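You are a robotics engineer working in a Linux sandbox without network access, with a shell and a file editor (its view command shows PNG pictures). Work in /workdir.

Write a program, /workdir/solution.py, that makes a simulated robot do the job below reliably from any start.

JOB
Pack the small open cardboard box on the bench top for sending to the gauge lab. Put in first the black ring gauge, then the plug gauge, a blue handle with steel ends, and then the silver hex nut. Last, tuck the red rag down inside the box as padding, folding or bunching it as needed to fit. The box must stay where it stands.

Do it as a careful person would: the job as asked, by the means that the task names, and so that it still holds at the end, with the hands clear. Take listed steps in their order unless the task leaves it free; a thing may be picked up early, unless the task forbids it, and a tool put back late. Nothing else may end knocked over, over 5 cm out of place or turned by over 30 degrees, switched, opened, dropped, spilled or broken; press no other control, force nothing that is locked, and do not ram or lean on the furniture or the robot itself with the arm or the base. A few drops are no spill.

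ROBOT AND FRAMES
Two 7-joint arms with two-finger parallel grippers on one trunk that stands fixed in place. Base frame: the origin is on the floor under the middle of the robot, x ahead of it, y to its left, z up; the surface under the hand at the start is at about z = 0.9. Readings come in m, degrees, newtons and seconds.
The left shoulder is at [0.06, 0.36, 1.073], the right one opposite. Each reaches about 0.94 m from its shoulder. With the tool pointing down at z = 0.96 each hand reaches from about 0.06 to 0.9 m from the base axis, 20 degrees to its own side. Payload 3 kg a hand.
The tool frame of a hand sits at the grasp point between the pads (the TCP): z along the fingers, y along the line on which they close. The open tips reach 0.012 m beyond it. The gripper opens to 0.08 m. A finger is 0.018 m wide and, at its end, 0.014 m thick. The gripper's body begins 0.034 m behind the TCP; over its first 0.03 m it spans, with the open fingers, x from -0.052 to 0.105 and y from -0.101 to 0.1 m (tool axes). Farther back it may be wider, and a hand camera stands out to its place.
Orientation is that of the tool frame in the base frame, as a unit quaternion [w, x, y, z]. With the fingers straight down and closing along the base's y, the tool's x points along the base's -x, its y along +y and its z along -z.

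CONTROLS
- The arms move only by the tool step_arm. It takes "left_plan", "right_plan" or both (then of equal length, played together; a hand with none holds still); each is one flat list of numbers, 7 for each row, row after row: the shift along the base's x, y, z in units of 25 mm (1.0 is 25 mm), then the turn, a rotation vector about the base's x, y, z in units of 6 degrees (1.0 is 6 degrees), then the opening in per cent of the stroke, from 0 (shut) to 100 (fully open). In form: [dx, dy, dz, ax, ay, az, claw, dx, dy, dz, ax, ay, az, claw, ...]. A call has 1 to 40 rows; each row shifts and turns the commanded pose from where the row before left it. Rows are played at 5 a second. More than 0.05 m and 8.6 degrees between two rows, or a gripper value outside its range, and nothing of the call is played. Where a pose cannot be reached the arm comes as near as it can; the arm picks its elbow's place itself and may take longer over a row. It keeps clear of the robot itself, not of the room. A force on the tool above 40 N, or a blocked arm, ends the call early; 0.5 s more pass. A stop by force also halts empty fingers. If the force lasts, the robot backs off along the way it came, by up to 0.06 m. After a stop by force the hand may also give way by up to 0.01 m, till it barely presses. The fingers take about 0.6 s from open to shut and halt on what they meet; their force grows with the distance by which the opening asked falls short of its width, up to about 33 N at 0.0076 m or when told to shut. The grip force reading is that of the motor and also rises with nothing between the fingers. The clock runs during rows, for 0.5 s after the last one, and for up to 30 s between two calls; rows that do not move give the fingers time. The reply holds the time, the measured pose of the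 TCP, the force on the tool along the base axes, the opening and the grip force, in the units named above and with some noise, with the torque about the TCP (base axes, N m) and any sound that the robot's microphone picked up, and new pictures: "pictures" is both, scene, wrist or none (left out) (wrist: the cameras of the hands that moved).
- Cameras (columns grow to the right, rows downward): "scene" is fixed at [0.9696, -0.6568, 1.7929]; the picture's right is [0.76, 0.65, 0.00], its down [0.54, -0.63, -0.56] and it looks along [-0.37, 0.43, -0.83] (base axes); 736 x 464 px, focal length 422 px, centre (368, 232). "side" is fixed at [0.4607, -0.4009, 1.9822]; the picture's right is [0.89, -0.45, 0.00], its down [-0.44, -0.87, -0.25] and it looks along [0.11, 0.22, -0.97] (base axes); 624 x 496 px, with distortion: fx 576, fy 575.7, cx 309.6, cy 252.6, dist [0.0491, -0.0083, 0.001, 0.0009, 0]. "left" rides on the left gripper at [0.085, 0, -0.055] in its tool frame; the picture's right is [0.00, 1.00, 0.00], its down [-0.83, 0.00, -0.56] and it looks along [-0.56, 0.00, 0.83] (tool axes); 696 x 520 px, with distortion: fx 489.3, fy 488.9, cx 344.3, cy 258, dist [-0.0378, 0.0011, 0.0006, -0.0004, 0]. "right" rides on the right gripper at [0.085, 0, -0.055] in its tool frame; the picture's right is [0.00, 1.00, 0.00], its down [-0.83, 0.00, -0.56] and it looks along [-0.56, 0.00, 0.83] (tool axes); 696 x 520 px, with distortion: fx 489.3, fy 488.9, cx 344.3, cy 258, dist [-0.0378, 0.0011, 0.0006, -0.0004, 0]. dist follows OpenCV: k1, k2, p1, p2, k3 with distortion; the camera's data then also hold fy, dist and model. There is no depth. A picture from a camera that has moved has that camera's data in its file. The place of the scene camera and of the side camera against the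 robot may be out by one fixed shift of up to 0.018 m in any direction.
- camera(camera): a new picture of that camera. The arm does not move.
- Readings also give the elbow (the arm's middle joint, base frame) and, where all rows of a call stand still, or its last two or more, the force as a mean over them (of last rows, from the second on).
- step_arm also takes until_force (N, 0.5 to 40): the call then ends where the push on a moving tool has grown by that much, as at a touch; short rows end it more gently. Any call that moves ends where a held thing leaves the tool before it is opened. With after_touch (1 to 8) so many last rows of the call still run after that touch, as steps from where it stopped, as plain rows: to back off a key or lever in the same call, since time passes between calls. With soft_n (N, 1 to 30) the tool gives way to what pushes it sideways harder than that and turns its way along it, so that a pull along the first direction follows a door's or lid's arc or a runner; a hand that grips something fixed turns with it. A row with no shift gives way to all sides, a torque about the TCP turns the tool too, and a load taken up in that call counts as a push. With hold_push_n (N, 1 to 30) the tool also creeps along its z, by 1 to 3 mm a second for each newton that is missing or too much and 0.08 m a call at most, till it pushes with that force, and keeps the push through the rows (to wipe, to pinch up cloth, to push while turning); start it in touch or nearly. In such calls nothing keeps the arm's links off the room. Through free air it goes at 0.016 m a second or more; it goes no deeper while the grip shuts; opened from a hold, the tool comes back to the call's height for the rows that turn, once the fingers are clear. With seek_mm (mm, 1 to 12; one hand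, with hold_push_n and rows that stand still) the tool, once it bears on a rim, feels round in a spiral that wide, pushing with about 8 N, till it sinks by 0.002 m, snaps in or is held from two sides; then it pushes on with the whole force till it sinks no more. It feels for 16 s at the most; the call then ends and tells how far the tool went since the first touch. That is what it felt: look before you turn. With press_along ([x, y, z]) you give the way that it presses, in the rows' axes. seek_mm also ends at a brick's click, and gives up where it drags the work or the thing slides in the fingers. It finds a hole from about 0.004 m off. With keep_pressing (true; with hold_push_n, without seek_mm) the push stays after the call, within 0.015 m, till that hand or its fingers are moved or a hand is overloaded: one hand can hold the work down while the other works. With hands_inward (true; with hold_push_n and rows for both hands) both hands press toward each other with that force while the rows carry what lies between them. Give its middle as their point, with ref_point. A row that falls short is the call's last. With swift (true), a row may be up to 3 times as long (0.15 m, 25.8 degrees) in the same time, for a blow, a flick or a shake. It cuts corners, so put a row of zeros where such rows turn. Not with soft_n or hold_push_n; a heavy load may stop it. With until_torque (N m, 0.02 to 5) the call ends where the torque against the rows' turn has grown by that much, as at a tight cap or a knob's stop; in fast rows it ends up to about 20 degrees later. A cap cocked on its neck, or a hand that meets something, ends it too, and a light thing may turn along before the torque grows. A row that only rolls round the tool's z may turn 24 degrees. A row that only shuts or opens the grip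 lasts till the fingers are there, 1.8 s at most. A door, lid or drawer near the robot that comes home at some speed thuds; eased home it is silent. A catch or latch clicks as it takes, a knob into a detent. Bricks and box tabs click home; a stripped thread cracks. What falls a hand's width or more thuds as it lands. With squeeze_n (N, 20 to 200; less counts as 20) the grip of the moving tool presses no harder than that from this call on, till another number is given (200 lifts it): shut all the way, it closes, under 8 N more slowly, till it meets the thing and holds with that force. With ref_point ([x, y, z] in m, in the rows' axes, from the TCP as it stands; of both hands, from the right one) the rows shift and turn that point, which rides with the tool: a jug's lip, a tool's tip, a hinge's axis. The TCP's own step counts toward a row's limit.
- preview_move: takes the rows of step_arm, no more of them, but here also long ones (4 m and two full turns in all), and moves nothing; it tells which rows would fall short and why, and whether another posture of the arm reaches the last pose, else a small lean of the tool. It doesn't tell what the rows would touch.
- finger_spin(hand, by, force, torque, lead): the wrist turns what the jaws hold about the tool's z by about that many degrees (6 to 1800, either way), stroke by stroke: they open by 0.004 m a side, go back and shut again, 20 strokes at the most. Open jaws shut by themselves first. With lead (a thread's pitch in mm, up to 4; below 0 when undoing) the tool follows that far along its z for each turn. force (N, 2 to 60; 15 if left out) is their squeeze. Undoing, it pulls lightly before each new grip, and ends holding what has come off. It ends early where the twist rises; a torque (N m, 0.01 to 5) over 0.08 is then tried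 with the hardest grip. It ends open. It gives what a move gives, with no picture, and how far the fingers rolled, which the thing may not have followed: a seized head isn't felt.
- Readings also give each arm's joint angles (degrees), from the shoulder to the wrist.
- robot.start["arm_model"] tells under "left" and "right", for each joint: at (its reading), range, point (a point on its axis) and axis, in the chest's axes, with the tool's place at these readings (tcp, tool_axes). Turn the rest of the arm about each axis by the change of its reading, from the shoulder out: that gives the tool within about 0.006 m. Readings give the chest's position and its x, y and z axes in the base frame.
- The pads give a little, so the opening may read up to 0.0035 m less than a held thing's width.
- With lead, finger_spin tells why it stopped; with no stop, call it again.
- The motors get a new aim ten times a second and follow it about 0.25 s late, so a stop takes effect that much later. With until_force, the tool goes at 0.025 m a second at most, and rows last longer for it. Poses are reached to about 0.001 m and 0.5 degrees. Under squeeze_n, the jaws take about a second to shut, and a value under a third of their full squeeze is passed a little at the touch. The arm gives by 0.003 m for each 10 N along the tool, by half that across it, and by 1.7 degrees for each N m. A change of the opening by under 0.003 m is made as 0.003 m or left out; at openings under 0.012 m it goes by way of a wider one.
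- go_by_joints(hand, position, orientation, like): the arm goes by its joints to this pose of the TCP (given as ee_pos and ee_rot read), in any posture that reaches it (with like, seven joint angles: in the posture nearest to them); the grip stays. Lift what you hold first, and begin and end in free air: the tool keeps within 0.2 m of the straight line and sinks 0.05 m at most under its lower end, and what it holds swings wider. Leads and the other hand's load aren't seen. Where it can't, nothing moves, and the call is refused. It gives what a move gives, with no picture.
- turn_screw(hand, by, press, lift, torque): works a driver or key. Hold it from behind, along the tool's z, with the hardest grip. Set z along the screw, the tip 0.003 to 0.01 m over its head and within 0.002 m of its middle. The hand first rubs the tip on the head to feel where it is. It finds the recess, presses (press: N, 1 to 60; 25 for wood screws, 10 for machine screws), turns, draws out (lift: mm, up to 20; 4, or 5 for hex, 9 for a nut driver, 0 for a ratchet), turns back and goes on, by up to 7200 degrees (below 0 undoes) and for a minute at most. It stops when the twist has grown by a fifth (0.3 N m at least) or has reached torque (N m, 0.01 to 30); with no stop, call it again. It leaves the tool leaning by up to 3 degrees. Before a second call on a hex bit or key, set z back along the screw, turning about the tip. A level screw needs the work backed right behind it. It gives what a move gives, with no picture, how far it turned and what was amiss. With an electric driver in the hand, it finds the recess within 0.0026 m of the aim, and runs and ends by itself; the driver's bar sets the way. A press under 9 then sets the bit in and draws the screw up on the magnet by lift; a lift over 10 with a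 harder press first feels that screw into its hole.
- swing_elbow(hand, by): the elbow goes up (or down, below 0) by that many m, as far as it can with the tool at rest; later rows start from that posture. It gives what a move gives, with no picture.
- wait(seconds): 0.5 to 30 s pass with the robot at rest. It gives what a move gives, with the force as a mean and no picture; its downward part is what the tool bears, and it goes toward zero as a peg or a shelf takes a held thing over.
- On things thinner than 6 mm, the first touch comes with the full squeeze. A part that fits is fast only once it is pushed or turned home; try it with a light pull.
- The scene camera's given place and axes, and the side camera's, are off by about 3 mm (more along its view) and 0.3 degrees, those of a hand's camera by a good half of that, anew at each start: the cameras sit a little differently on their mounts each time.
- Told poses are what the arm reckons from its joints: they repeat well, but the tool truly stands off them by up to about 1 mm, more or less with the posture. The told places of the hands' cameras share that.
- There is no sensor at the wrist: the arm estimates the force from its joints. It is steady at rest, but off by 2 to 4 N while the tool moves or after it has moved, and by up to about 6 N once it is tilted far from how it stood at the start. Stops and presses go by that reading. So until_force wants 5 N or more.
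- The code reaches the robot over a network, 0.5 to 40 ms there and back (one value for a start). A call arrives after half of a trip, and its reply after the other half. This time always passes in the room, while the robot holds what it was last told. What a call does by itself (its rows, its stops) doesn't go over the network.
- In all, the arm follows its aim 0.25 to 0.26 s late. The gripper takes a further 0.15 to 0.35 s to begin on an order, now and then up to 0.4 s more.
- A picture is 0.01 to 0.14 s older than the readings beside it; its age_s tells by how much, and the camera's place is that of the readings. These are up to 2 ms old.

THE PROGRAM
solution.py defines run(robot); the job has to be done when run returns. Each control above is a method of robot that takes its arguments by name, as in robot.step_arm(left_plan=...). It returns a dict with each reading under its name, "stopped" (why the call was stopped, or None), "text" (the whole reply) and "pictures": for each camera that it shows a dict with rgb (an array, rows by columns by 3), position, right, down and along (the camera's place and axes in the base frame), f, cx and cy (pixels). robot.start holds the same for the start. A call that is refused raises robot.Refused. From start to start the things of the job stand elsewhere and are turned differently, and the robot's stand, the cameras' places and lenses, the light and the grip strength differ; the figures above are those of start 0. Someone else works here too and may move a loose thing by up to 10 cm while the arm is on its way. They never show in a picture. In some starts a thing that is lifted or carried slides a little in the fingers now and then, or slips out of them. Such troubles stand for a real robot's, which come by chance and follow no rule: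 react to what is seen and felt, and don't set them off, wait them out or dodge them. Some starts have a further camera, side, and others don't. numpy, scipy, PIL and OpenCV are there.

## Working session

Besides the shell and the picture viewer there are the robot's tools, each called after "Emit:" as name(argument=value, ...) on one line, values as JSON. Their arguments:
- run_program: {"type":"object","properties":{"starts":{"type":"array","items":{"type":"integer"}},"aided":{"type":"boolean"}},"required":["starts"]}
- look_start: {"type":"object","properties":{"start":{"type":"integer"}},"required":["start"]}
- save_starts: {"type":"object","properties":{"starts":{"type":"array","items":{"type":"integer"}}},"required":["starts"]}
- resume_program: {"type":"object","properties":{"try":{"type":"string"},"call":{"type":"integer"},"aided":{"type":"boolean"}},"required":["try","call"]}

Start 0 reads:
time_s: 0.0
left_ee_pos: [0.6478, 0.1837, 1.189]
left_ee_rot: [0.0, 0.0, 1.0, 0.0]
left_ft_force: [0.0, 0.0, 0.0]
left_torque: [0.0, 0.0, 0.0]
left_grip_width: 0.0801
left_gripper_force: 0.1
left_joint angles: [11.8, 9.6, 5.4, 88.9, -0.9, 81.5, 17.3]
left_elbow: [0.1891, 0.3248, 1.3711]
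right_ee_pos: [0.582, -0.3404, 1.2031]
right_ee_rot: [0.0, 0.0, 1.0, 0.0]
right_ft_force: [0.0, 0.0, 0.0]
right_torque: [0.0, 0.0, 0.0]
right_grip_width: 0.0801
right_gripper_force: 0.1
right_joint angles: [2.4, -7.3, -0.2, 107.5, 0.0, 79.8, 2.2]
right_elbow: [0.1021, -0.359, 1.3972]
chest position: [-0.0, 0.0001, 1.0731]
chest axes: [[1.0, 0.0, 0.0], [0.0, 1.0, 0.0], [0.0, 0.0, 1.0]]
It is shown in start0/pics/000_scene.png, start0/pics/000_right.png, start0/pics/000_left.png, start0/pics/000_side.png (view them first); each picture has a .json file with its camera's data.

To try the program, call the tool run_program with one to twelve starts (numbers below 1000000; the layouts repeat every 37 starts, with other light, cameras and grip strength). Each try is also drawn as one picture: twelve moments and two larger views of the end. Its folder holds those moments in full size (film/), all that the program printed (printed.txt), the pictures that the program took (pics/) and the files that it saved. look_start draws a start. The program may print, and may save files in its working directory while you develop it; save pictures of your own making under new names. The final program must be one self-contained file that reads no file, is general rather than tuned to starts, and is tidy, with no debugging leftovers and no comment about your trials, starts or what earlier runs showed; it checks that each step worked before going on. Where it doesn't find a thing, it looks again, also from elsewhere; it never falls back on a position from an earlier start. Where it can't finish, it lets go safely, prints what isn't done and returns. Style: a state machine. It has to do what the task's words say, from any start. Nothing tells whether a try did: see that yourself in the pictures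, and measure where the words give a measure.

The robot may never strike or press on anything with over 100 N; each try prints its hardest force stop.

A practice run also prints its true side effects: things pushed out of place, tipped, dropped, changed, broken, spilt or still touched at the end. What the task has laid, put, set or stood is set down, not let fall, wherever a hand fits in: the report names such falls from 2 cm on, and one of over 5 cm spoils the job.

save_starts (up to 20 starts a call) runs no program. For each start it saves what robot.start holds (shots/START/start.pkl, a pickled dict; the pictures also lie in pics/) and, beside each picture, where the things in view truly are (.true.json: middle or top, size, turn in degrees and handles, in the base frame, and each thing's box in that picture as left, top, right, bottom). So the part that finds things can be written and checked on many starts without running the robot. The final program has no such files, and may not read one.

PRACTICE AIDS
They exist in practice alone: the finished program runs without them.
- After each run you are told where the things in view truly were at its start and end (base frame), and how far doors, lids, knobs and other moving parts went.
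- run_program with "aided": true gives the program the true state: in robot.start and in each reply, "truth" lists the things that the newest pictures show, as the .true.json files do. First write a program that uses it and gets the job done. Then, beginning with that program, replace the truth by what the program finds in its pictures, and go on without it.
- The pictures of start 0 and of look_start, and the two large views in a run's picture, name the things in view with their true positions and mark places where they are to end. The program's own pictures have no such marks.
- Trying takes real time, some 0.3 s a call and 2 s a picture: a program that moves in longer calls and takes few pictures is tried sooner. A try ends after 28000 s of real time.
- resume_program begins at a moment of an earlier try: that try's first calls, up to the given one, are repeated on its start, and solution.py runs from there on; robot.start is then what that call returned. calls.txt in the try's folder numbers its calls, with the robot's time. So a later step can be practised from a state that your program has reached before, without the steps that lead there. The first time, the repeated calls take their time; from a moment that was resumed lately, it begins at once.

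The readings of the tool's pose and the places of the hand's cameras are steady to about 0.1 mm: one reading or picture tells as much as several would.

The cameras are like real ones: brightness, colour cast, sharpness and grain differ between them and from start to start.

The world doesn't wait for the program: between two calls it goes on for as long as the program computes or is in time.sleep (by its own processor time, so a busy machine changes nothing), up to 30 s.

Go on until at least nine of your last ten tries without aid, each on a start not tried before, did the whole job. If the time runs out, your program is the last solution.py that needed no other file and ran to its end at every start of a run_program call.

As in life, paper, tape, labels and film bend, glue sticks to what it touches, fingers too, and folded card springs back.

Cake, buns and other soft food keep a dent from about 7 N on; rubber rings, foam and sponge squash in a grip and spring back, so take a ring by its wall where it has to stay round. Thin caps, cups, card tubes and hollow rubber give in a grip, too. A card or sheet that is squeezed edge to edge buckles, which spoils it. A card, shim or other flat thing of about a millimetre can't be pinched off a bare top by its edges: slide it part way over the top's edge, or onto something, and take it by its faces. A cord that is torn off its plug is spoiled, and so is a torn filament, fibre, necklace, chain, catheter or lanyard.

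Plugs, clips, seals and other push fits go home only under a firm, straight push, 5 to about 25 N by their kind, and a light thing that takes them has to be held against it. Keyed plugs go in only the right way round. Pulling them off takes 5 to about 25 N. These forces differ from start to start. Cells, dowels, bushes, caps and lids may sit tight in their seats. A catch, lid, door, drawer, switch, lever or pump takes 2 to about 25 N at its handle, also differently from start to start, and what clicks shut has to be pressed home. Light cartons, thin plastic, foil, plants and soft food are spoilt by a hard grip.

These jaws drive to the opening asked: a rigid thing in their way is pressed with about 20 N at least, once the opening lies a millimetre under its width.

```bash
cd /workdir; ls -laR . | head -60; cat start0/pics/*.json; nproc; free -g; python3 -c "import cv2, scipy, numpy; print(cv2.__version__, scipy.__version__, numpy.__version__)"; pip list 2>/dev/null
```

```text
.:
total 16
drwxr-xr-x  4 agent agent 4096 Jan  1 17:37 .
drwxr-xr-x 22 root  root  4096 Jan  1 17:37 ..
drwxr-xr-x  2 agent agent 4096 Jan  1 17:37 pics
drwxr-xr-x  3 agent agent 4096 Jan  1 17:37 start0

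./pics:
total 8
drwxr-xr-x 2 agent agent 4096 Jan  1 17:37 .
drwxr-xr-x 4 agent agent 4096 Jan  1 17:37 ..

./start0:
total 12
drwxr-xr-x 3 agent agent 4096 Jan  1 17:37 .
drwxr-xr-x 4 agent agent 4096 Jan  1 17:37 ..
drwxr-xr-x 2 agent agent 4096 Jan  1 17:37 pics

./start0/pics:
total 1820
drwxr-xr-x 2 agent agent   4096 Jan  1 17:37 .
drwxr-xr-x 3 agent agent   4096 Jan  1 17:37 ..
-rw-r--r-- 1 agent agent    276 Jan  1  1970 000_left.json
-rw-r--r-- 1 agent agent 444947 Jan  1  1970 000_left.png
-rw-r--r-- 1 agent agent    274 Jan  1  1970 000_right.json
-rw-r--r-- 1 agent agent 419565 Jan  1  1970 000_right.png
-rw-r--r-- 1 agent agent    196 Jan  1  1970 000_scene.json
-rw-r--r-- 1 agent agent 519884 Jan  1  1970 000_scene.png
-rw-r--r-- 1 agent agent    276 Jan  1  1970 000_side.json
-rw-r--r-- 1 agent agent 446584 Jan  1  1970 000_side.png
{"position": [0.5624, 0.1837, 1.2441], "right": [0.0003, 1.0, -0.0003], "down": [0.8266, -0.0002, 0.5627], "along": [0.5627, -0.0004, -0.8266], "f": 489.3, "cx": 344.3, "cy": 258.0, "fy": 488.9, "dist": [-0.0378, 0.0011, 0.0006, -0.0004, 0], "model": "radial", "age_s": 0.046}{"position": [0.497, -0.3404, 1.2586], "right": [0.0007, 1.0, -0.0009], "down": [0.8271, -0.0001, 0.562], "along": [0.562, -0.0011, -0.8272], "f": 489.3, "cx": 344.3, "cy": 258.0, "fy": 488.9, "dist": [-0.0378, 0.0011, 0.0006, -0.0004, 0], "model": "radial", "age_s": 0.023}{"position": [0.9696, -0.6568, 1.7929], "right": [0.7574, 0.653, 0.0], "down": [0.5402, -0.6265, -0.5618], "along": [-0.3669, 0.4255, -0.8273], "f": 422.3, "cx": 368.0, "cy": 232.0, "age_s": 0.06}{"position": [0.4607, -0.4009, 1.9822], "right": [0.8931, -0.4498, 0.0], "down": [-0.4359, -0.8655, -0.2466], "along": [0.1109, 0.2202, -0.9691], "f": 576.0, "cx": 309.6, "cy": 252.6, "fy": 575.7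, "dist": [0.0491, -0.0083, 0.001, 0.0009, 0], "model": "radial", "age_s": 0.081}2
               total        used        free      shared  buff/cache   available
Mem:               3           0           3           0           0           3
Swap:              0           0           0
4.12.0 1.16.1 2.3.5
```

View /workdir/start0/pics/000_scene.png

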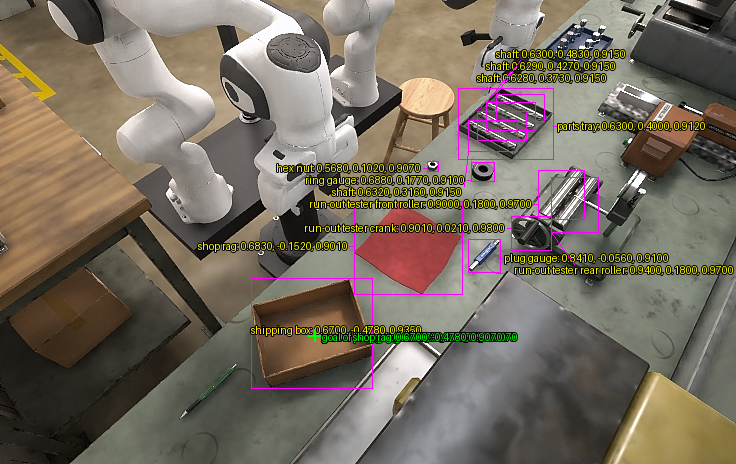

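View /workdir/start0/pics/000_right.png

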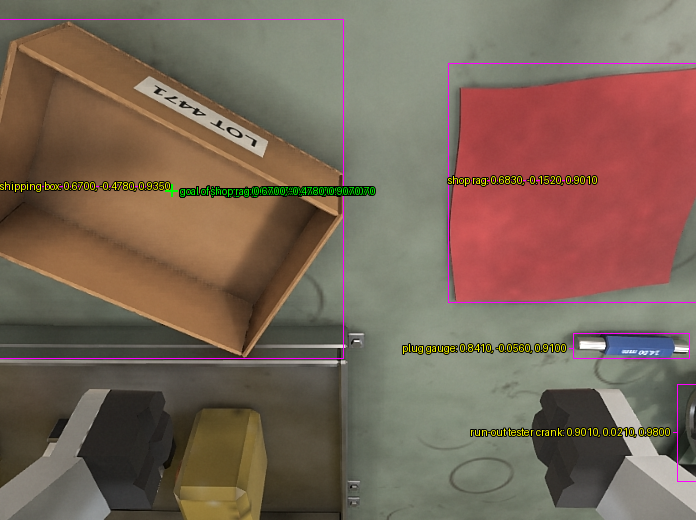

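View /workdir/start0/pics/000_left.png

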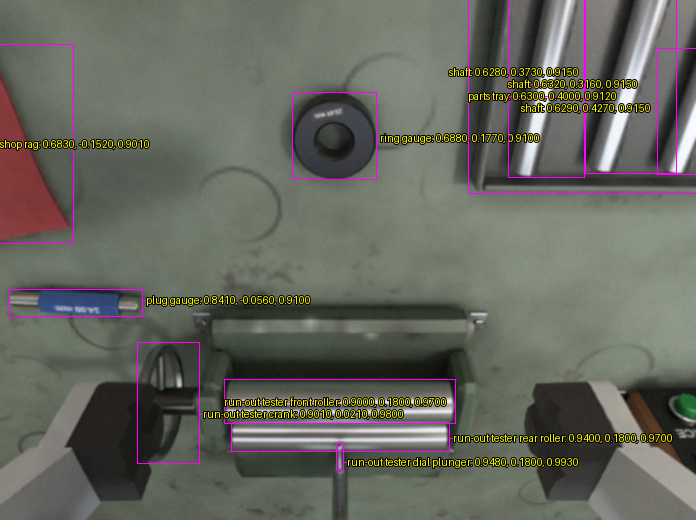

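View /workdir/start0/pics/000_side.png

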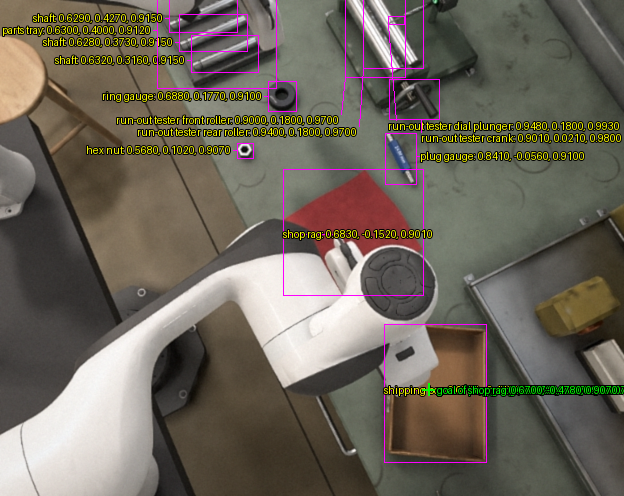

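Emit:
save_starts(starts=[0,1,2,3,4,5,6,7,8,9,10,11,12,13,14,15,16,17,18,19])

```text
shots/0: start.pkl, pics/000_scene.true.json, pics/000_right.true.json, pics/000_left.true.json, pics/000_side.true.json
shots/1: start.pkl, pics/000_scene.true.json, pics/000_right.true.json, pics/000_left.true.json, pics/000_side.true.json
shots/2: start.pkl, pics/000_scene.true.json, pics/000_right.true.json, pics/000_left.true.json, pics/000_side.true.json
shots/3: start.pkl, pics/000_scene.true.json, pics/000_right.true.json, pics/000_left.true.json, pics/000_side.true.json
shots/4: start.pkl, pics/000_scene.true.json, pics/000_right.true.json, pics/000_left.true.json, pics/000_side.true.json
shots/5: start.pkl, pics/000_scene.true.json, pics/000_right.true.json, pics/000_left.true.json, pics/000_side.true.json
shots/6: start.pkl, pics/000_scene.true.json, pics/000_right.true.json, pics/000_left.true.json, pics/000_side.true.json
shots/7: start.pkl, pics/000_scene.true.json, pics/000_right.true.json, pics/000_left.true.json, pics/000_side.true.json
shots/8: start.pkl, pics/000_scene.true.json, pics/000_right.true.json, pics/000_left.true.json, pics/000_side.true.json
shots/9: start.pkl, pics/000_scene.true.json, pics/000_right.true.json, pics/000_left.true.json, pics/000_side.true.json
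shots/10: start.pkl, pics/000_scene.true.json, pics/000_right.true.json, pics/000_left.true.json, pics/000_side.true.json
shots/11: start.pkl, pics/000_scene.true.json, pics/000_right.true.json, pics/000_left.true.json, pics/000_side.true.json
shots/12: start.pkl, pics/000_scene.true.json, pics/000_right.true.json, pics/000_left.true.json, pics/000_side.true.json
shots/13: start.pkl, pics/000_scene.true.json, pics/000_right.true.json, pics/000_left.true.json, pics/000_side.true.json
shots/14: start.pkl, pics/000_scene.true.json, pics/000_right.true.json, pics/000_left.true.json, pics/000_side.true.json
shots/15: start.pkl, pics/000_scene.true.json, pics/000_right.true.json, pics/000_left.true.json, pics/000_side.true.json
shots/16: start.pkl, pics/000_scene.true.json, pics/000_right.true.json, pics/000_left.true.json, pics/000_side.true.json
shots/17: start.pkl, pics/000_scene.true.json, pics/000_right.true.json, pics/000_left.true.json, pics/000_side.true.json
shots/18: start.pkl, pics/000_scene.true.json, pics/000_right.true.json, pics/000_left.true.json, pics/000_side.true.json
shots/19: start.pkl, pics/000_scene.true.json, pics/000_right.true.json, pics/000_left.true.json, pics/000_side.true.json
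```

```bash
cd /workdir; ls -R shots/0; cat shots/0/pics/000_scene.true.json; python3 -c "
import pickle
s=pickle.load(open('shots/0/start.pkl','rb'))
for k,v in s.items():
    if k=='pictures':
        for c,p in v.items(): print(c,{a:(b if a!='rgb' else b.shape) for a,b in p.items()})
    else: print(repr(k),v)
"
```

```text
shots/0:
pics
start.pkl

shots/0/pics:
000_left.json
000_left.png
000_left.true.json
000_right.json
000_right.png
000_right.true.json
000_scene.json
000_scene.png
000_scene.true.json
000_side.json
000_side.png
000_side.true.json
{"time_s": 0.0, "things": [{"name": "ring gauge", "centre": [0.688, 0.177, 0.91], "size": [0.059, 0.059, 0.02], "yaw": -78.0, "tilt": 0, "foot_top_z": [0.9, 0.92], "box": [471, 162, 494, 181]}, {"name": "shipping box", "centre": [0.67, -0.478, 0.935], "size": [0.22, 0.16, 0.07], "yaw": -122.0, "tilt": 0, "foot_top_z": [0.9, 0.97], "box": [251, 278, 372, 388]}, {"name": "plug gauge", "centre": [0.841, -0.056, 0.91], "size": [0.114, 0.022, 0.019], "yaw": -93.0, "tilt": 0, "foot_top_z": [0.9, 0.919], "box": [468, 239, 500, 272]}, {"name": "hex nut", "centre": [0.568, 0.102, 0.907], "size": [0.031, 0.031, 0.015], "yaw": 150.0, "tilt": 0, "foot_top_z": [0.9, 0.915], "box": [427, 161, 438, 171]}, {"name": "shop rag", "centre": [0.683, -0.152, 0.901], "corners": [[0.789, -0.238, 0.901], [0.767, -0.042, 0.901], [0.57, -0.063, 0.901], [0.592, -0.259, 0.901]], "top_z": 0.901, "own_corners": [[0.57, -0.063, 0.901], [0.592, -0.259, 0.901], [0.789, -0.238, 0.901], [0.767, -0.042, 0.901]], "lies_open": 1.0, "box": [354, 201, 462, 294]}, {"name": "shaft", "centre": [0.632, 0.316, 0.915], "size": [0.02, 0.16, 0.02], "yaw": -91.0, "tilt": 0, "foot_top_z": [0.905, 0.925], "box": [468, 120, 517, 151]}, {"name": "shaft", "centre": [0.628, 0.373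, 0.915], "size": [0.02, 0.16, 0.02], "yaw": -90.0, "tilt": 0, "foot_top_z": [0.905, 0.925], "box": [477, 111, 526, 140]}, {"name": "run-out tester front roller", "centre": [0.9, 0.18, 0.97], "moves": "turns", "axis": [0.0, 1.0, 0.0], "pivot": [0.9, 0.18, 0.97], "now": 0.0, "shut_open": [0.0, 360.0], "box": [538, 170, 584, 219]}, {"name": "parts tray", "centre": [0.63, 0.4, 0.912], "size": [0.24, 0.19, 0.024], "yaw": -90.0, "tilt": 0, "foot_top_z": [0.9, 0.924], "box": [458, 88, 553, 159]}, {"name": "run-out tester dial plunger", "centre": [0.948, 0.18, 0.993], "moves": "slides", "axis": [1.0, 0.0, 0.0], "now": -0.0, "shut_open": [0.0, 0.006]}, {"name": "run-out tester rear roller", "centre": [0.94, 0.18, 0.97], "moves": "turns", "axis": [0.0, 1.0, 0.0], "pivot": [0.94, 0.18, 0.97], "now": 0.0, "shut_open": [0.0, 360.0], "box": [551, 177, 598, 232]}, {"name": "run-out tester crank", "centre": [0.901, 0.021, 0.98], "handles": [[0.901, -0.015, 1.015]], "moves": "turns", "axis": [0.0, 1.0, 0.0], "pivot": [0.9, 0.062, 0.97], "now": 0.0, "shut_open": [0.0, 360.0], "box": [511, 216, 551, 250]}, {"name": "shaft", "centre": [0.629, 0.427, 0.915], "size": [0.02, 0.16, 0.02], "yaw": -90.0, "tilt": 0, "foot_top_z": [0.905, 0.925], "box": [486, 102, 535, 130]}, {"name": "shaft", "centre": [0.63, 0.483, 0.915], "size": [0.02, 0.16, 0.02], "yaw": -90.0, "tilt": 0, "foot_top_z": [0.905, 0.925], "box": [496, 94, 544, 121]}]}'stopped' None
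'text' time_s: 0.0
left_ee_pos: [0.6478, 0.1837, 1.189]
left_ee_rot: [0.0, 0.0, 1.0, 0.0]
left_ft_force: [0.0, 0.0, 0.0]
left_torque: [0.0, 0.0, 0.0]
left_grip_width: 0.0801
left_gripper_force: 0.1
left_joint angles: [11.8, 9.6, 5.4, 88.9, -0.9, 81.5, 17.3]
left_elbow: [0.1891, 0.3248, 1.3711]
right_ee_pos: [0.582, -0.3404, 1.2031]
right_ee_rot: [0.0, 0.0, 1.0, 0.0]
right_ft_force: [0.0, 0.0, 0.0]
right_torque: [0.0, 0.0, 0.0]
right_grip_width: 0.0801
right_gripper_force: 0.1
right_joint angles: [2.4, -7.3, -0.2, 107.5, 0.0, 79.8, 2.2]
right_elbow: [0.1021, -0.359, 1.3972]
chest position: [-0.0, 0.0001, 1.0731]
chest axes: [[1.0, 0.0, 0.0], [0.0, 1.0, 0.0], [0.0, 0.0, 1.0]]
'time_s' 0.0
'left_ee_pos' [0.6478, 0.1837, 1.189]
'left_ee_rot' [0.0, 0.0, 1.0, 0.0]
'left_ft_force' [0.0, 0.0, 0.0]
'left_torque' [0.0, 0.0, 0.0]
'left_grip_width' 0.0801
'left_gripper_force' 0.1
'left_joint angles' [11.8, 9.6, 5.4, 88.9, -0.9, 81.5, 17.3]
'left_elbow' [0.1891, 0.3248, 1.3711]
'right_ee_pos' [0.582, -0.3404, 1.2031]
'right_ee_rot' [0.0, 0.0, 1.0, 0.0]
'right_ft_force' [0.0, 0.0, 0.0]
'right_torque' [0.0, 0.0, 0.0]
'right_grip_width' 0.0801
'right_gripper_force' 0.1
'right_joint angles' [2.4, -7.3, -0.2, 107.5, 0.0, 79.8, 2.2]
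'right_elbow' [0.1021, -0.359, 1.3972]
'chest position' [-0.0, 0.0001, 1.0731]
'chest axes' [[1.0, 0.0, 0.0], [0.0, 1.0, 0.0], [0.0, 0.0, 1.0]]
scene {'position': array([ 0.9696, -0.6568,  1.7929]), 'right': array([0.7574, 0.653 , 0.    ]), 'down': array([ 0.5402, -0.6265, -0.5618]), 'along': array([-0.3669,  0.4255, -0.8273]), 'f': 422.3, 'cx': 368.0, 'cy': 232.0, 'age_s': 0.06, 'rgb': (464, 736, 3)}
right {'position': array([ 0.497 , -0.3404,  1.2586]), 'right': array([ 7.e-04,  1.e+00, -9.e-04]), 'down': array([ 8.271e-01, -1.000e-04,  5.620e-01]), 'along': array([ 0.562 , -0.0011, -0.8272]), 'f': 489.3, 'cx': 344.3, 'cy': 258.0, 'fy': 488.9, 'dist': array([-0.0378,  0.0011,  0.0006, -0.0004,  0.    ]), 'model': 'radial', 'age_s': 0.023, 'rgb': (520, 696, 3)}
left {'position': array([0.5624, 0.1837, 1.2441]), 'right': array([ 3.e-04,  1.e+00, -3.e-04]), 'down': array([ 8.266e-01, -2.000e-04,  5.627e-01]), 'along': array([ 5.627e-01, -4.000e-04, -8.266e-01]), 'f': 489.3, 'cx': 344.3, 'cy': 258.0, 'fy': 488.9, 'dist': array([-0.0378,  0.0011,  0.0006, -0.0004,  0.    ]), 'model': 'radial', 'age_s': 0.046, 'rgb': (520, 696, 3)}
side {'position': array([ 0.4607, -0.4009,  1.9822]), 'right': array([ 0.8931, -0.4498,  0.    ]), 'down': array([-0.4359, -0.8655, -0.2466]), 'along': array([ 0.1109,  0.2202, -0.9691]), 'f': 576.0, 'cx': 309.6, 'cy': 252.6, 'fy': 575.7, 'dist': array([ 0.0491, -0.0083,  0.001 ,  0.0009,  0.    ]), 'model': 'radial', 'age_s': 0.081, 'rgb': (496, 624, 3)}
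'arm_model' {'left': {'at': [11.81, 9.59, 5.42, 88.91, -0.91, 81.53, 17.28], 'range': [[-164.0, 164.0], [-99.0, 99.0], [-164.0, 164.0], [6.0, 174.0], [-164.0, 164.0], [-33.0, 179.0], [-209.0, 119.0]], 'point': [[0.06, 0.36, 0.0], [0.06, 0.36, 0.0], [0.1115, 0.3492, 0.3116], [0.1892, 0.325, 0.2979], [0.5638, 0.2098, 0.323], [0.5638, 0.2098, 0.323], [0.6479, 0.1836, 0.216]], 'axis': [[0.0, 0.0, -1.0], [0.2047, 0.9788, 0.0], [-0.1631, 0.0341, -0.986], [0.2949, 0.9554, -0.0157], [-0.9444, 0.2939, 0.1471], [0.2972, 0.9548, -0.0001], [0.0, 0.0001, 1.0]], 'slides': [False, False, False, False, False, False, False], 'tcp': [0.6479, 0.1836, 0.116], 'tool_axes': [[-1.0, 0.0001, 0.0], [0.0001, 1.0, -0.0001], [0.0, -0.0001, -1.0]]}, 'right': {'at': [2.38, -7.29, -0.23, 107.49, -0.04, 79.84, 2.18], 'range': [[-164.0, 164.0], [-99.0, 99.0], [-164.0, 164.0], [6.0, 174.0], [-164.0, 164.0], [-33.0, 179.0], [-209.0, 119.0]], 'point': [[0.06, -0.36, 0.0], [0.06, -0.36, 0.0], [0.02, -0.3617, 0.3134], [0.1017, -0.3586, 0.3239], [0.494, -0.3438, 0.3371], [0.494, -0.3438, 0.3371], [0.5819, -0.3406, 0.23]], 'axis': [[0.0, 0.0, 1.0], [-0.0415, 0.9991, 0.0], [-0.1267, -0.0053, 0.9919], [-0.0376, 0.9993, 0.0005], [0.9835, 0.0371, -0.1772], [-0.0377, 0.9993, -0.0003], [-0.0008, -0.0003, -1.0]], 'slides': [False, False, False, False, False, False, False], 'tcp': [0.5818, -0.3406, 0.13], 'tool_axes': [[-1.0, 0.0003, 0.0008], [0.0003, 1.0, -0.0003], [-0.0008, -0.0003, -1.0]]}}
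```

```bash
cd /workdir; mkdir -p dev view; cat > dev/common.py <<'E'
import pickle, json, glob, numpy as np, cv2
def load(s):
    st=pickle.load(open(f'/workdir/shots/{s}/start.pkl','rb'))
    tr={}
    for f in glob.glob(f'/workdir/shots/{s}/pics/*.true.json'):
        for t in json.load(open(f))['things']:
            tr.setdefault(t['name'],t)
    return st,tr
def montage(ims,cols,size=None):
    if size is None: size=(max(i.shape[1] for i in ims),max(i.shape[0] for i in ims))
    out=[]
    for i in ims:
        if i.ndim==2: i=np.dstack([i]*3)
        s=min(size[0]/i.shape[1],size[1]/i.shape[0])
        j=cv2.resize(i,(int(i.shape[1]*s),int(i.shape[0]*s)),interpolation=cv2.INTER_AREA if s<1 else cv2.INTER_CUBIC)
        c=np.zeros((size[1],size[0],3),np.uint8); c[:j.shape[0],:j.shape[1]]=j; out.append(c)
    while len(out)%cols: out.append(np.zeros_like(out[0]))
    return np.vstack([np.hstack(out[i:i+cols]) for i in range(0,len(out),cols)])
def save(n,im): cv2.imwrite('/workdir/view/'+n,im[...,::-1] if im.ndim==3 else im)
E
cd dev; python3 -c "
from common import *
ims=[]
names=set()
for s in range(20):
    st,tr=load(s)
    names|=set(tr)
    print(s,list(st['pictures']),st['left_ee_pos'],st['right_ee_pos'],st['chest position'],st['pictures']['scene']['position'],st['pictures']['scene']['rgb'].shape,st['pictures']['scene']['f'])
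    for n in ['shipping box','ring gauge','plug gauge','hex nut','shop rag']:
        t=tr.get(n)
        if t is None: print('   ',n,None); continue
        c=np.array(t.get('corners',np.zeros((4,3))))
        print('   ',n,t['centre'],t.get('size',np.linalg.norm(c-np.roll(c,1,0),axis=1).round(3)),t.get('yaw'),t.get('tilt'),t.get('foot_top_z',t.get('top_z')))
    im=st['pictures']['scene']['rgb'].copy(); cv2.putText(im,str(s),(10,30),0,1,(255,255,0),2); ims.append(im)
print(names)
save('a.png',montage(ims[:6],2,(736,464)));save('b.png',montage(ims[6:12],2,(736,464)));save('c.png',montage(ims[12:20],2,(736,464)))
"
```

```text
0 ['scene', 'right', 'left', 'side'] [0.6478, 0.1837, 1.189] [0.582, -0.3404, 1.2031] [-0.0, 0.0001, 1.0731] [ 0.9696 -0.6568  1.7929] (464, 736, 3) 422.3
    shipping box [0.67, -0.478, 0.935] [0.22, 0.16, 0.07] -122.0 0 [0.9, 0.97]
    ring gauge [0.688, 0.177, 0.91] [0.059, 0.059, 0.02] -78.0 0 [0.9, 0.92]
    plug gauge [0.841, -0.056, 0.91] [0.114, 0.022, 0.019] -93.0 0 [0.9, 0.919]
    hex nut [0.568, 0.102, 0.907] [0.031, 0.031, 0.015] 150.0 0 [0.9, 0.915]
    shop rag [0.683, -0.152, 0.901] [0.198 0.197 0.198 0.197] None None 0.901
1 ['scene', 'right', 'left', 'side'] [0.4823, 0.0561, 1.2751] [0.5409, -0.3044, 1.1953] [0.0002, -0.0001, 1.0732] [1.0195 0.1372 1.8089] (464, 736, 3) 452.2
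    shipping box [0.757, -0.548, 0.935] [0.22, 0.16, 0.07] -4.0 0 [0.9, 0.97]
    ring gauge [0.868, 0.072, 0.91] [0.059, 0.059, 0.02] -111.0 0 [0.9, 0.92]
    plug gauge [0.858, -0.112, 0.91] [0.114, 0.022, 0.019] -165.0 0 [0.9, 0.919]
    hex nut [0.669, 0.001, 0.907] [0.031, 0.031, 0.015] 89.0 0 [0.9, 0.915]
    shop rag [0.783, -0.252, 0.901] [0.198 0.197 0.198 0.197] None None 0.901
2 ['scene', 'right', 'left', 'side'] [0.5063, 0.0897, 1.2039] [0.5755, -0.3511, 1.2802] [0.0, 0.0002, 1.0731] [ 0.8558 -0.8079  1.7682] (464, 736, 3) 427.2
    shipping box [0.778, -0.514, 0.935] [0.22, 0.16, 0.07] 86.0 0 [0.9, 0.97]
    ring gauge [0.681, 0.078, 0.91] [0.059, 0.059, 0.02] -86.0 0 [0.9, 0.92]
    plug gauge [0.904, -0.048, 0.91] [0.114, 0.022, 0.019] -81.0 0 [0.9, 0.919]
    hex nut [0.825, 0.017, 0.907] [0.031, 0.031, 0.015] 49.0 0 [0.9, 0.915]
    shop rag [0.733, -0.202, 0.901] [0.198 0.197 0.198 0.197] None None 0.901
3 ['scene', 'right', 'left', 'side'] [0.5191, 0.0974, 1.2834] [0.577, -0.3273, 1.2178] [-0.0, -0.0, 1.073] [1.1453 0.0538 1.718 ] (464, 736, 3) 637.4
    shipping box [0.725, -0.456, 0.935] [0.22, 0.16, 0.07] 96.0 0 [0.9, 0.97]
    ring gauge [0.717, 0.104, 0.91] [0.059, 0.059, 0.02] -102.0 0 [0.9, 0.92]
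    plug gauge [0.767, -0.02, 0.91] [0.114, 0.022, 0.019] -148.0 0 [0.9, 0.919]
    hex nut [0.569, 0.034, 0.907] [0.031, 0.031, 0.015] 139.0 0 [0.9, 0.915]
    shop rag [0.732, -0.202, 0.901] [0.198 0.197 0.198 0.197] None None 0.901
4 ['scene', 'right', 'left', 'side'] [0.6102, 0.1538, 1.1829] [0.4922, -0.3226, 1.2058] [0.0001, 0.0002, 1.073] [ 0.4937 -0.9224  1.5803] (464, 736, 3) 606.4
    shipping box [0.714, -0.473, 0.935] [0.22, 0.16, 0.07] 1.0 0 [0.9, 0.97]
    ring gauge [0.623, -0.038, 0.91] [0.059, 0.059, 0.02] -152.0 0 [0.9, 0.92]
    plug gauge [0.85, 0.001, 0.91] [0.114, 0.022, 0.019] 86.0 0 [0.9, 0.919]
    hex nut [0.576, -0.113, 0.907] [0.031, 0.031, 0.015] 56.0 0 [0.9, 0.915]
    shop rag [0.733, -0.252, 0.901] [0.198 0.197 0.198 0.197] None None 0.901
5 ['scene', 'right', 'left', 'side'] [0.5786, 0.1617, 1.2298] [0.6036, -0.2766, 1.2475] [-0.0002, -0.0, 1.0731] [ 1.158  -0.6911  1.808 ] (464, 736, 3) 449.8
    shipping box [0.724, -0.603, 0.935] [0.22, 0.16, 0.07] 169.0 0 [0.9, 0.97]
    ring gauge [0.905, 0.101, 0.91] [0.059, 0.059, 0.02] 175.0 0 [0.9, 0.92]
    plug gauge [0.753, 0.108, 0.91] [0.114, 0.022, 0.019] -26.0 0 [0.9, 0.919]
    hex nut [0.874, 0.226, 0.907] [0.031, 0.031, 0.015] -107.0 0 [0.9, 0.915]
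    shop rag [0.783, -0.252, 0.901] [0.198 0.197 0.198 0.197] None None 0.901
6 ['scene', 'right', 'left', 'side'] [0.6335, 0.1914, 1.2192] [0.4761, -0.2946, 1.2176] [-0.0, 0.0, 1.0732] [ 0.9061 -0.8165  1.6601] (464, 736, 3) 448.3
    shipping box [0.684, -0.453, 0.935] [0.22, 0.16, 0.07] 76.0 0 [0.9, 0.97]
    ring gauge [0.796, 0.184, 0.91] [0.059, 0.059, 0.02] 112.0 0 [0.9, 0.92]
    plug gauge [0.908, 0.04, 0.91] [0.114, 0.022, 0.019] 137.0 0 [0.9, 0.919]
    hex nut [0.638, -0.016, 0.907] [0.031, 0.031, 0.015] 55.0 0 [0.9, 0.915]
    shop rag [0.783, -0.152, 0.901] [0.198 0.197 0.198 0.197] None None 0.901
7 ['scene', 'right', 'left', 'side'] [0.5769, 0.1653, 1.2599] [0.5697, -0.2181, 1.2569] [-0.0001, 0.0, 1.0732] [0.9408 0.5386 1.5387] (464, 736, 3) 489.0
    shipping box [0.654, -0.472, 0.935] [0.22, 0.16, 0.07] -74.0 0 [0.9, 0.97]
    ring gauge [0.708, 0.178, 0.91] [0.059, 0.059, 0.02] 77.0 0 [0.9, 0.92]
    plug gauge [0.785, 0.074, 0.91] [0.114, 0.022, 0.019] -170.0 0 [0.9, 0.919]
    hex nut [0.621, 0.214, 0.907] [0.031, 0.031, 0.015] -63.0 0 [0.9, 0.915]
    shop rag [0.682, -0.152, 0.901] [0.198 0.197 0.198 0.197] None None 0.901
8 ['scene', 'right', 'left', 'side'] [0.5332, 0.0732, 1.291] [0.5744, -0.3246, 1.2085] [-0.0001, -0.0, 1.0729] [ 1.0704 -0.7828  1.6829] (464, 736, 3) 472.9
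    shipping box [0.687, -0.49, 0.935] [0.22, 0.16, 0.07] -1.0 0 [0.9, 0.97]
    ring gauge [0.82, 0.069, 0.91] [0.059, 0.059, 0.02] -5.0 0 [0.9, 0.92]
    plug gauge [0.942, -0.197, 0.91] [0.114, 0.022, 0.019] -116.0 0 [0.9, 0.919]
    hex nut [0.64, 0.131, 0.907] [0.031, 0.031, 0.015] -58.0 0 [0.9, 0.915]
    shop rag [0.782, -0.252, 0.901] [0.198 0.197 0.198 0.197] None None 0.901
9 ['scene', 'right', 'left', 'side'] [0.4764, 0.0925, 1.2888] [0.4685, -0.3365, 1.2864] [0.0, -0.0, 1.0728] [ 1.0197 -0.7043  1.7368] (464, 736, 3) 410.8
    shipping box [0.646, -0.521, 0.935] [0.22, 0.16, 0.07] -60.0 0 [0.9, 0.97]
    ring gauge [0.713, 0.092, 0.91] [0.059, 0.059, 0.02] 51.0 0 [0.9, 0.92]
    plug gauge [0.642, -0.035, 0.91] [0.114, 0.022, 0.019] -60.0 0 [0.9, 0.919]
    hex nut [0.752, -0.014, 0.907] [0.031, 0.031, 0.015] 50.0 0 [0.9, 0.915]
    shop rag [0.682, -0.202, 0.901] [0.198 0.197 0.198 0.197] None None 0.901
10 ['scene', 'right', 'left', 'side'] [0.622, 0.0739, 1.2165] [0.509, -0.3613, 1.2463] [0.0, 0.0002, 1.0729] [ 0.7861 -1.0592  1.5633] (464, 736, 3) 462.6
    shipping box [0.709, -0.627, 0.935] [0.22, 0.16, 0.07] 2.0 0 [0.9, 0.97]
    ring gauge [0.786, -0.095, 0.91] [0.059, 0.059, 0.02] -150.0 0 [0.9, 0.92]
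    plug gauge [0.71, 0.117, 0.91] [0.114, 0.022, 0.019] 134.0 0 [0.9, 0.919]
    hex nut [0.792, 0.024, 0.907] [0.031, 0.031, 0.015] -105.0 0 [0.9, 0.915]
    shop rag [0.733, -0.252, 0.901] [0.198 0.197 0.198 0.197] None None 0.901
11 ['scene', 'right', 'left', 'side'] [0.6515, 0.1946, 1.2167] [0.5401, -0.2612, 1.2878] [-0.0001, 0.0, 1.0731] [ 1.2006 -0.4432  1.8317] (464, 736, 3) 495.0
    shipping box [0.739, -0.543, 0.935] [0.22, 0.16, 0.07] -22.0 0 [0.9, 0.97]
    ring gauge [0.627, -0.076, 0.91] [0.059, 0.059, 0.02] -76.0 0 [0.9, 0.92]
    plug gauge [0.865, 0.155, 0.91] [0.114, 0.022, 0.019] -94.0 0 [0.9, 0.919]
    hex nut [0.718, 0.113, 0.907] [0.031, 0.031, 0.015] -44.0 0 [0.9, 0.915]
    shop rag [0.783, -0.202, 0.901] [0.198 0.197 0.198 0.197] None None 0.901
12 ['scene', 'right', 'left', 'side'] [0.5723, 0.0588, 1.2537] [0.4611, -0.315, 1.2094] [0.0, -0.0, 1.0731] [1.1976 0.261  1.5752] (464, 736, 3) 486.9
    shipping box [0.631, -0.491, 0.935] [0.22, 0.16, 0.07] 2.0 0 [0.9, 0.97]
    ring gauge [0.673, 0.074, 0.91] [0.059, 0.059, 0.02] 111.0 0 [0.9, 0.92]
    plug gauge [0.898, -0.212, 0.91] [0.114, 0.022, 0.019] -146.0 0 [0.9, 0.919]
    hex nut [0.857, 0.063, 0.907] [0.031, 0.031, 0.015] 110.0 0 [0.9, 0.915]
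    shop rag [0.733, -0.202, 0.901] [0.198 0.197 0.198 0.197] None None 0.901
13 ['scene', 'right', 'left', 'side'] [0.5899, 0.128, 1.2709] [0.5628, -0.3688, 1.2854] [0.0, 0.0, 1.0732] [1.1851 0.2175 1.6852] (464, 736, 3) 467.0
    shipping box [0.77, -0.46, 0.935] [0.22, 0.16, 0.07] 78.0 0 [0.9, 0.97]
    ring gauge [0.668, 0.025, 0.91] [0.059, 0.059, 0.02] 159.0 0 [0.9, 0.92]
    plug gauge [0.787, 0.049, 0.91] [0.114, 0.022, 0.019] -49.0 0 [0.9, 0.919]
    hex nut [0.862, 0.158, 0.907] [0.031, 0.031, 0.015] 36.0 0 [0.9, 0.915]
    shop rag [0.733, -0.202, 0.901] [0.198 0.197 0.198 0.197] None None 0.901
14 ['scene', 'right', 'left', 'side'] [0.4803, 0.0711, 1.2874] [0.4845, -0.27, 1.2661] [-0.0001, 0.0, 1.0731] [ 0.7943 -0.7326  1.7927] (464, 736, 3) 404.0
    shipping box [0.734, -0.485, 0.935] [0.22, 0.16, 0.07] -5.0 0 [0.9, 0.97]
    ring gauge [0.651, 0.107, 0.91] [0.059, 0.059, 0.02] 97.0 0 [0.9, 0.92]
    plug gauge [0.86, 0.002, 0.91] [0.114, 0.022, 0.019] -51.0 0 [0.9, 0.919]
    hex nut [0.729, -0.036, 0.907] [0.031, 0.031, 0.015] -149.0 0 [0.9, 0.915]
    shop rag [0.733, -0.202, 0.901] [0.198 0.197 0.198 0.197] None None 0.901
15 ['scene', 'right', 'left', 'side'] [0.5138, 0.0672, 1.2553] [0.548, -0.3658, 1.2505] [-0.0001, -0.0001, 1.073] [0.7315 0.5853 1.5679] (464, 736, 3) 503.3
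    shipping box [0.719, -0.513, 0.935] [0.22, 0.16, 0.07] 34.0 0 [0.9, 0.97]
    ring gauge [0.862, -0.005, 0.91] [0.059, 0.059, 0.02] 34.0 0 [0.9, 0.92]
    plug gauge [0.739, -0.077, 0.91] [0.114, 0.022, 0.019] -179.0 0 [0.9, 0.919]
    hex nut [0.57, 0.147, 0.907] [0.031, 0.031, 0.015] 146.0 0 [0.9, 0.915]
    shop rag [0.733, -0.202, 0.901] [0.198 0.197 0.198 0.197] None None 0.901
16 ['scene', 'right', 'left', 'side'] [0.4775, 0.0853, 1.2911] [0.4305, -0.3352, 1.2551] [-0.0, 0.0, 1.073] [ 1.0347 -0.6855  1.7366] (464, 736, 3) 414.9
    shipping box [0.674, -0.459, 0.935] [0.22, 0.16, 0.07] 146.0 0 [0.9, 0.97]
    ring gauge [0.903, -0.037, 0.91] [0.059, 0.059, 0.02] 17.0 0 [0.9, 0.92]
    plug gauge [0.852, 0.127, 0.91] [0.114, 0.022, 0.019] -56.0 0 [0.9, 0.919]
    hex nut [0.596, -0.069, 0.907] [0.031, 0.031, 0.015] 148.0 0 [0.9, 0.915]
    shop rag [0.733, -0.202, 0.901] [0.198 0.197 0.198 0.197] None None 0.901
17 ['scene', 'right', 'left', 'side'] [0.633, 0.1264, 1.2225] [0.5445, -0.328, 1.1922] [-0.0001, 0.0001, 1.073] [ 0.9119 -0.6856  1.8006] (464, 736, 3) 419.6
    shipping box [0.736, -0.458, 0.935] [0.22, 0.16, 0.07] 60.0 0 [0.9, 0.97]
    ring gauge [0.636, 0.001, 0.91] [0.059, 0.059, 0.02] -149.0 0 [0.9, 0.92]
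    plug gauge [0.958, -0.154, 0.91] [0.114, 0.022, 0.019] -5.0 0 [0.9, 0.919]
    hex nut [0.851, 0.013, 0.907] [0.031, 0.031, 0.015] 125.0 0 [0.9, 0.915]
    shop rag [0.783, -0.202, 0.901] [0.198 0.197 0.198 0.197] None None 0.901
18 ['scene', 'right', 'left', 'side'] [0.6496, 0.2395, 1.2446] [0.5769, -0.2877, 1.2608] [0.0, -0.0001, 1.073] [ 1.1308 -0.5885  1.7565] (464, 736, 3) 502.8
    shipping box [0.66, -0.477, 0.935] [0.22, 0.16, 0.07] -171.0 0 [0.9, 0.97]
    ring gauge [0.911, -0.037, 0.91] [0.059, 0.059, 0.02] 109.0 0 [0.9, 0.92]
    plug gauge [0.766, 0.08, 0.91] [0.114, 0.022, 0.019] 33.0 0 [0.9, 0.919]
    hex nut [0.816, 0.255, 0.907] [0.031, 0.031, 0.015] -38.0 0 [0.9, 0.915]
    shop rag [0.733, -0.152, 0.901] [0.198 0.197 0.198 0.197] None None 0.901
19 ['scene', 'right', 'left', 'side'] [0.5062, 0.2455, 1.2499] [0.5206, -0.2031, 1.2237] [0.0001, 0.0, 1.0731] [ 0.9122 -0.5928  1.859 ] (464, 736, 3) 382.5
    shipping box [0.701, -0.443, 0.935] [0.22, 0.16, 0.07] -126.0 0 [0.9, 0.97]
    ring gauge [0.73, 0.17, 0.91] [0.059, 0.059, 0.02] -120.0 0 [0.9, 0.92]
    plug gauge [0.809, 0.095, 0.91] [0.114, 0.022, 0.019] -87.0 0 [0.9, 0.919]
    hex nut [0.596, 0.179, 0.907] [0.031, 0.031, 0.015] -116.0 0 [0.9, 0.915]
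    shop rag [0.732, -0.152, 0.901] [0.198 0.197 0.198 0.197] None None 0.901
{'shipping box', 'run-out tester dial plunger', 'run-out tester front roller', 'run-out tester rear roller', 'ring gauge', 'parts tray', 'hex nut', 'shaft', 'run-out tester crank', 'shop rag', 'plug gauge'}
```

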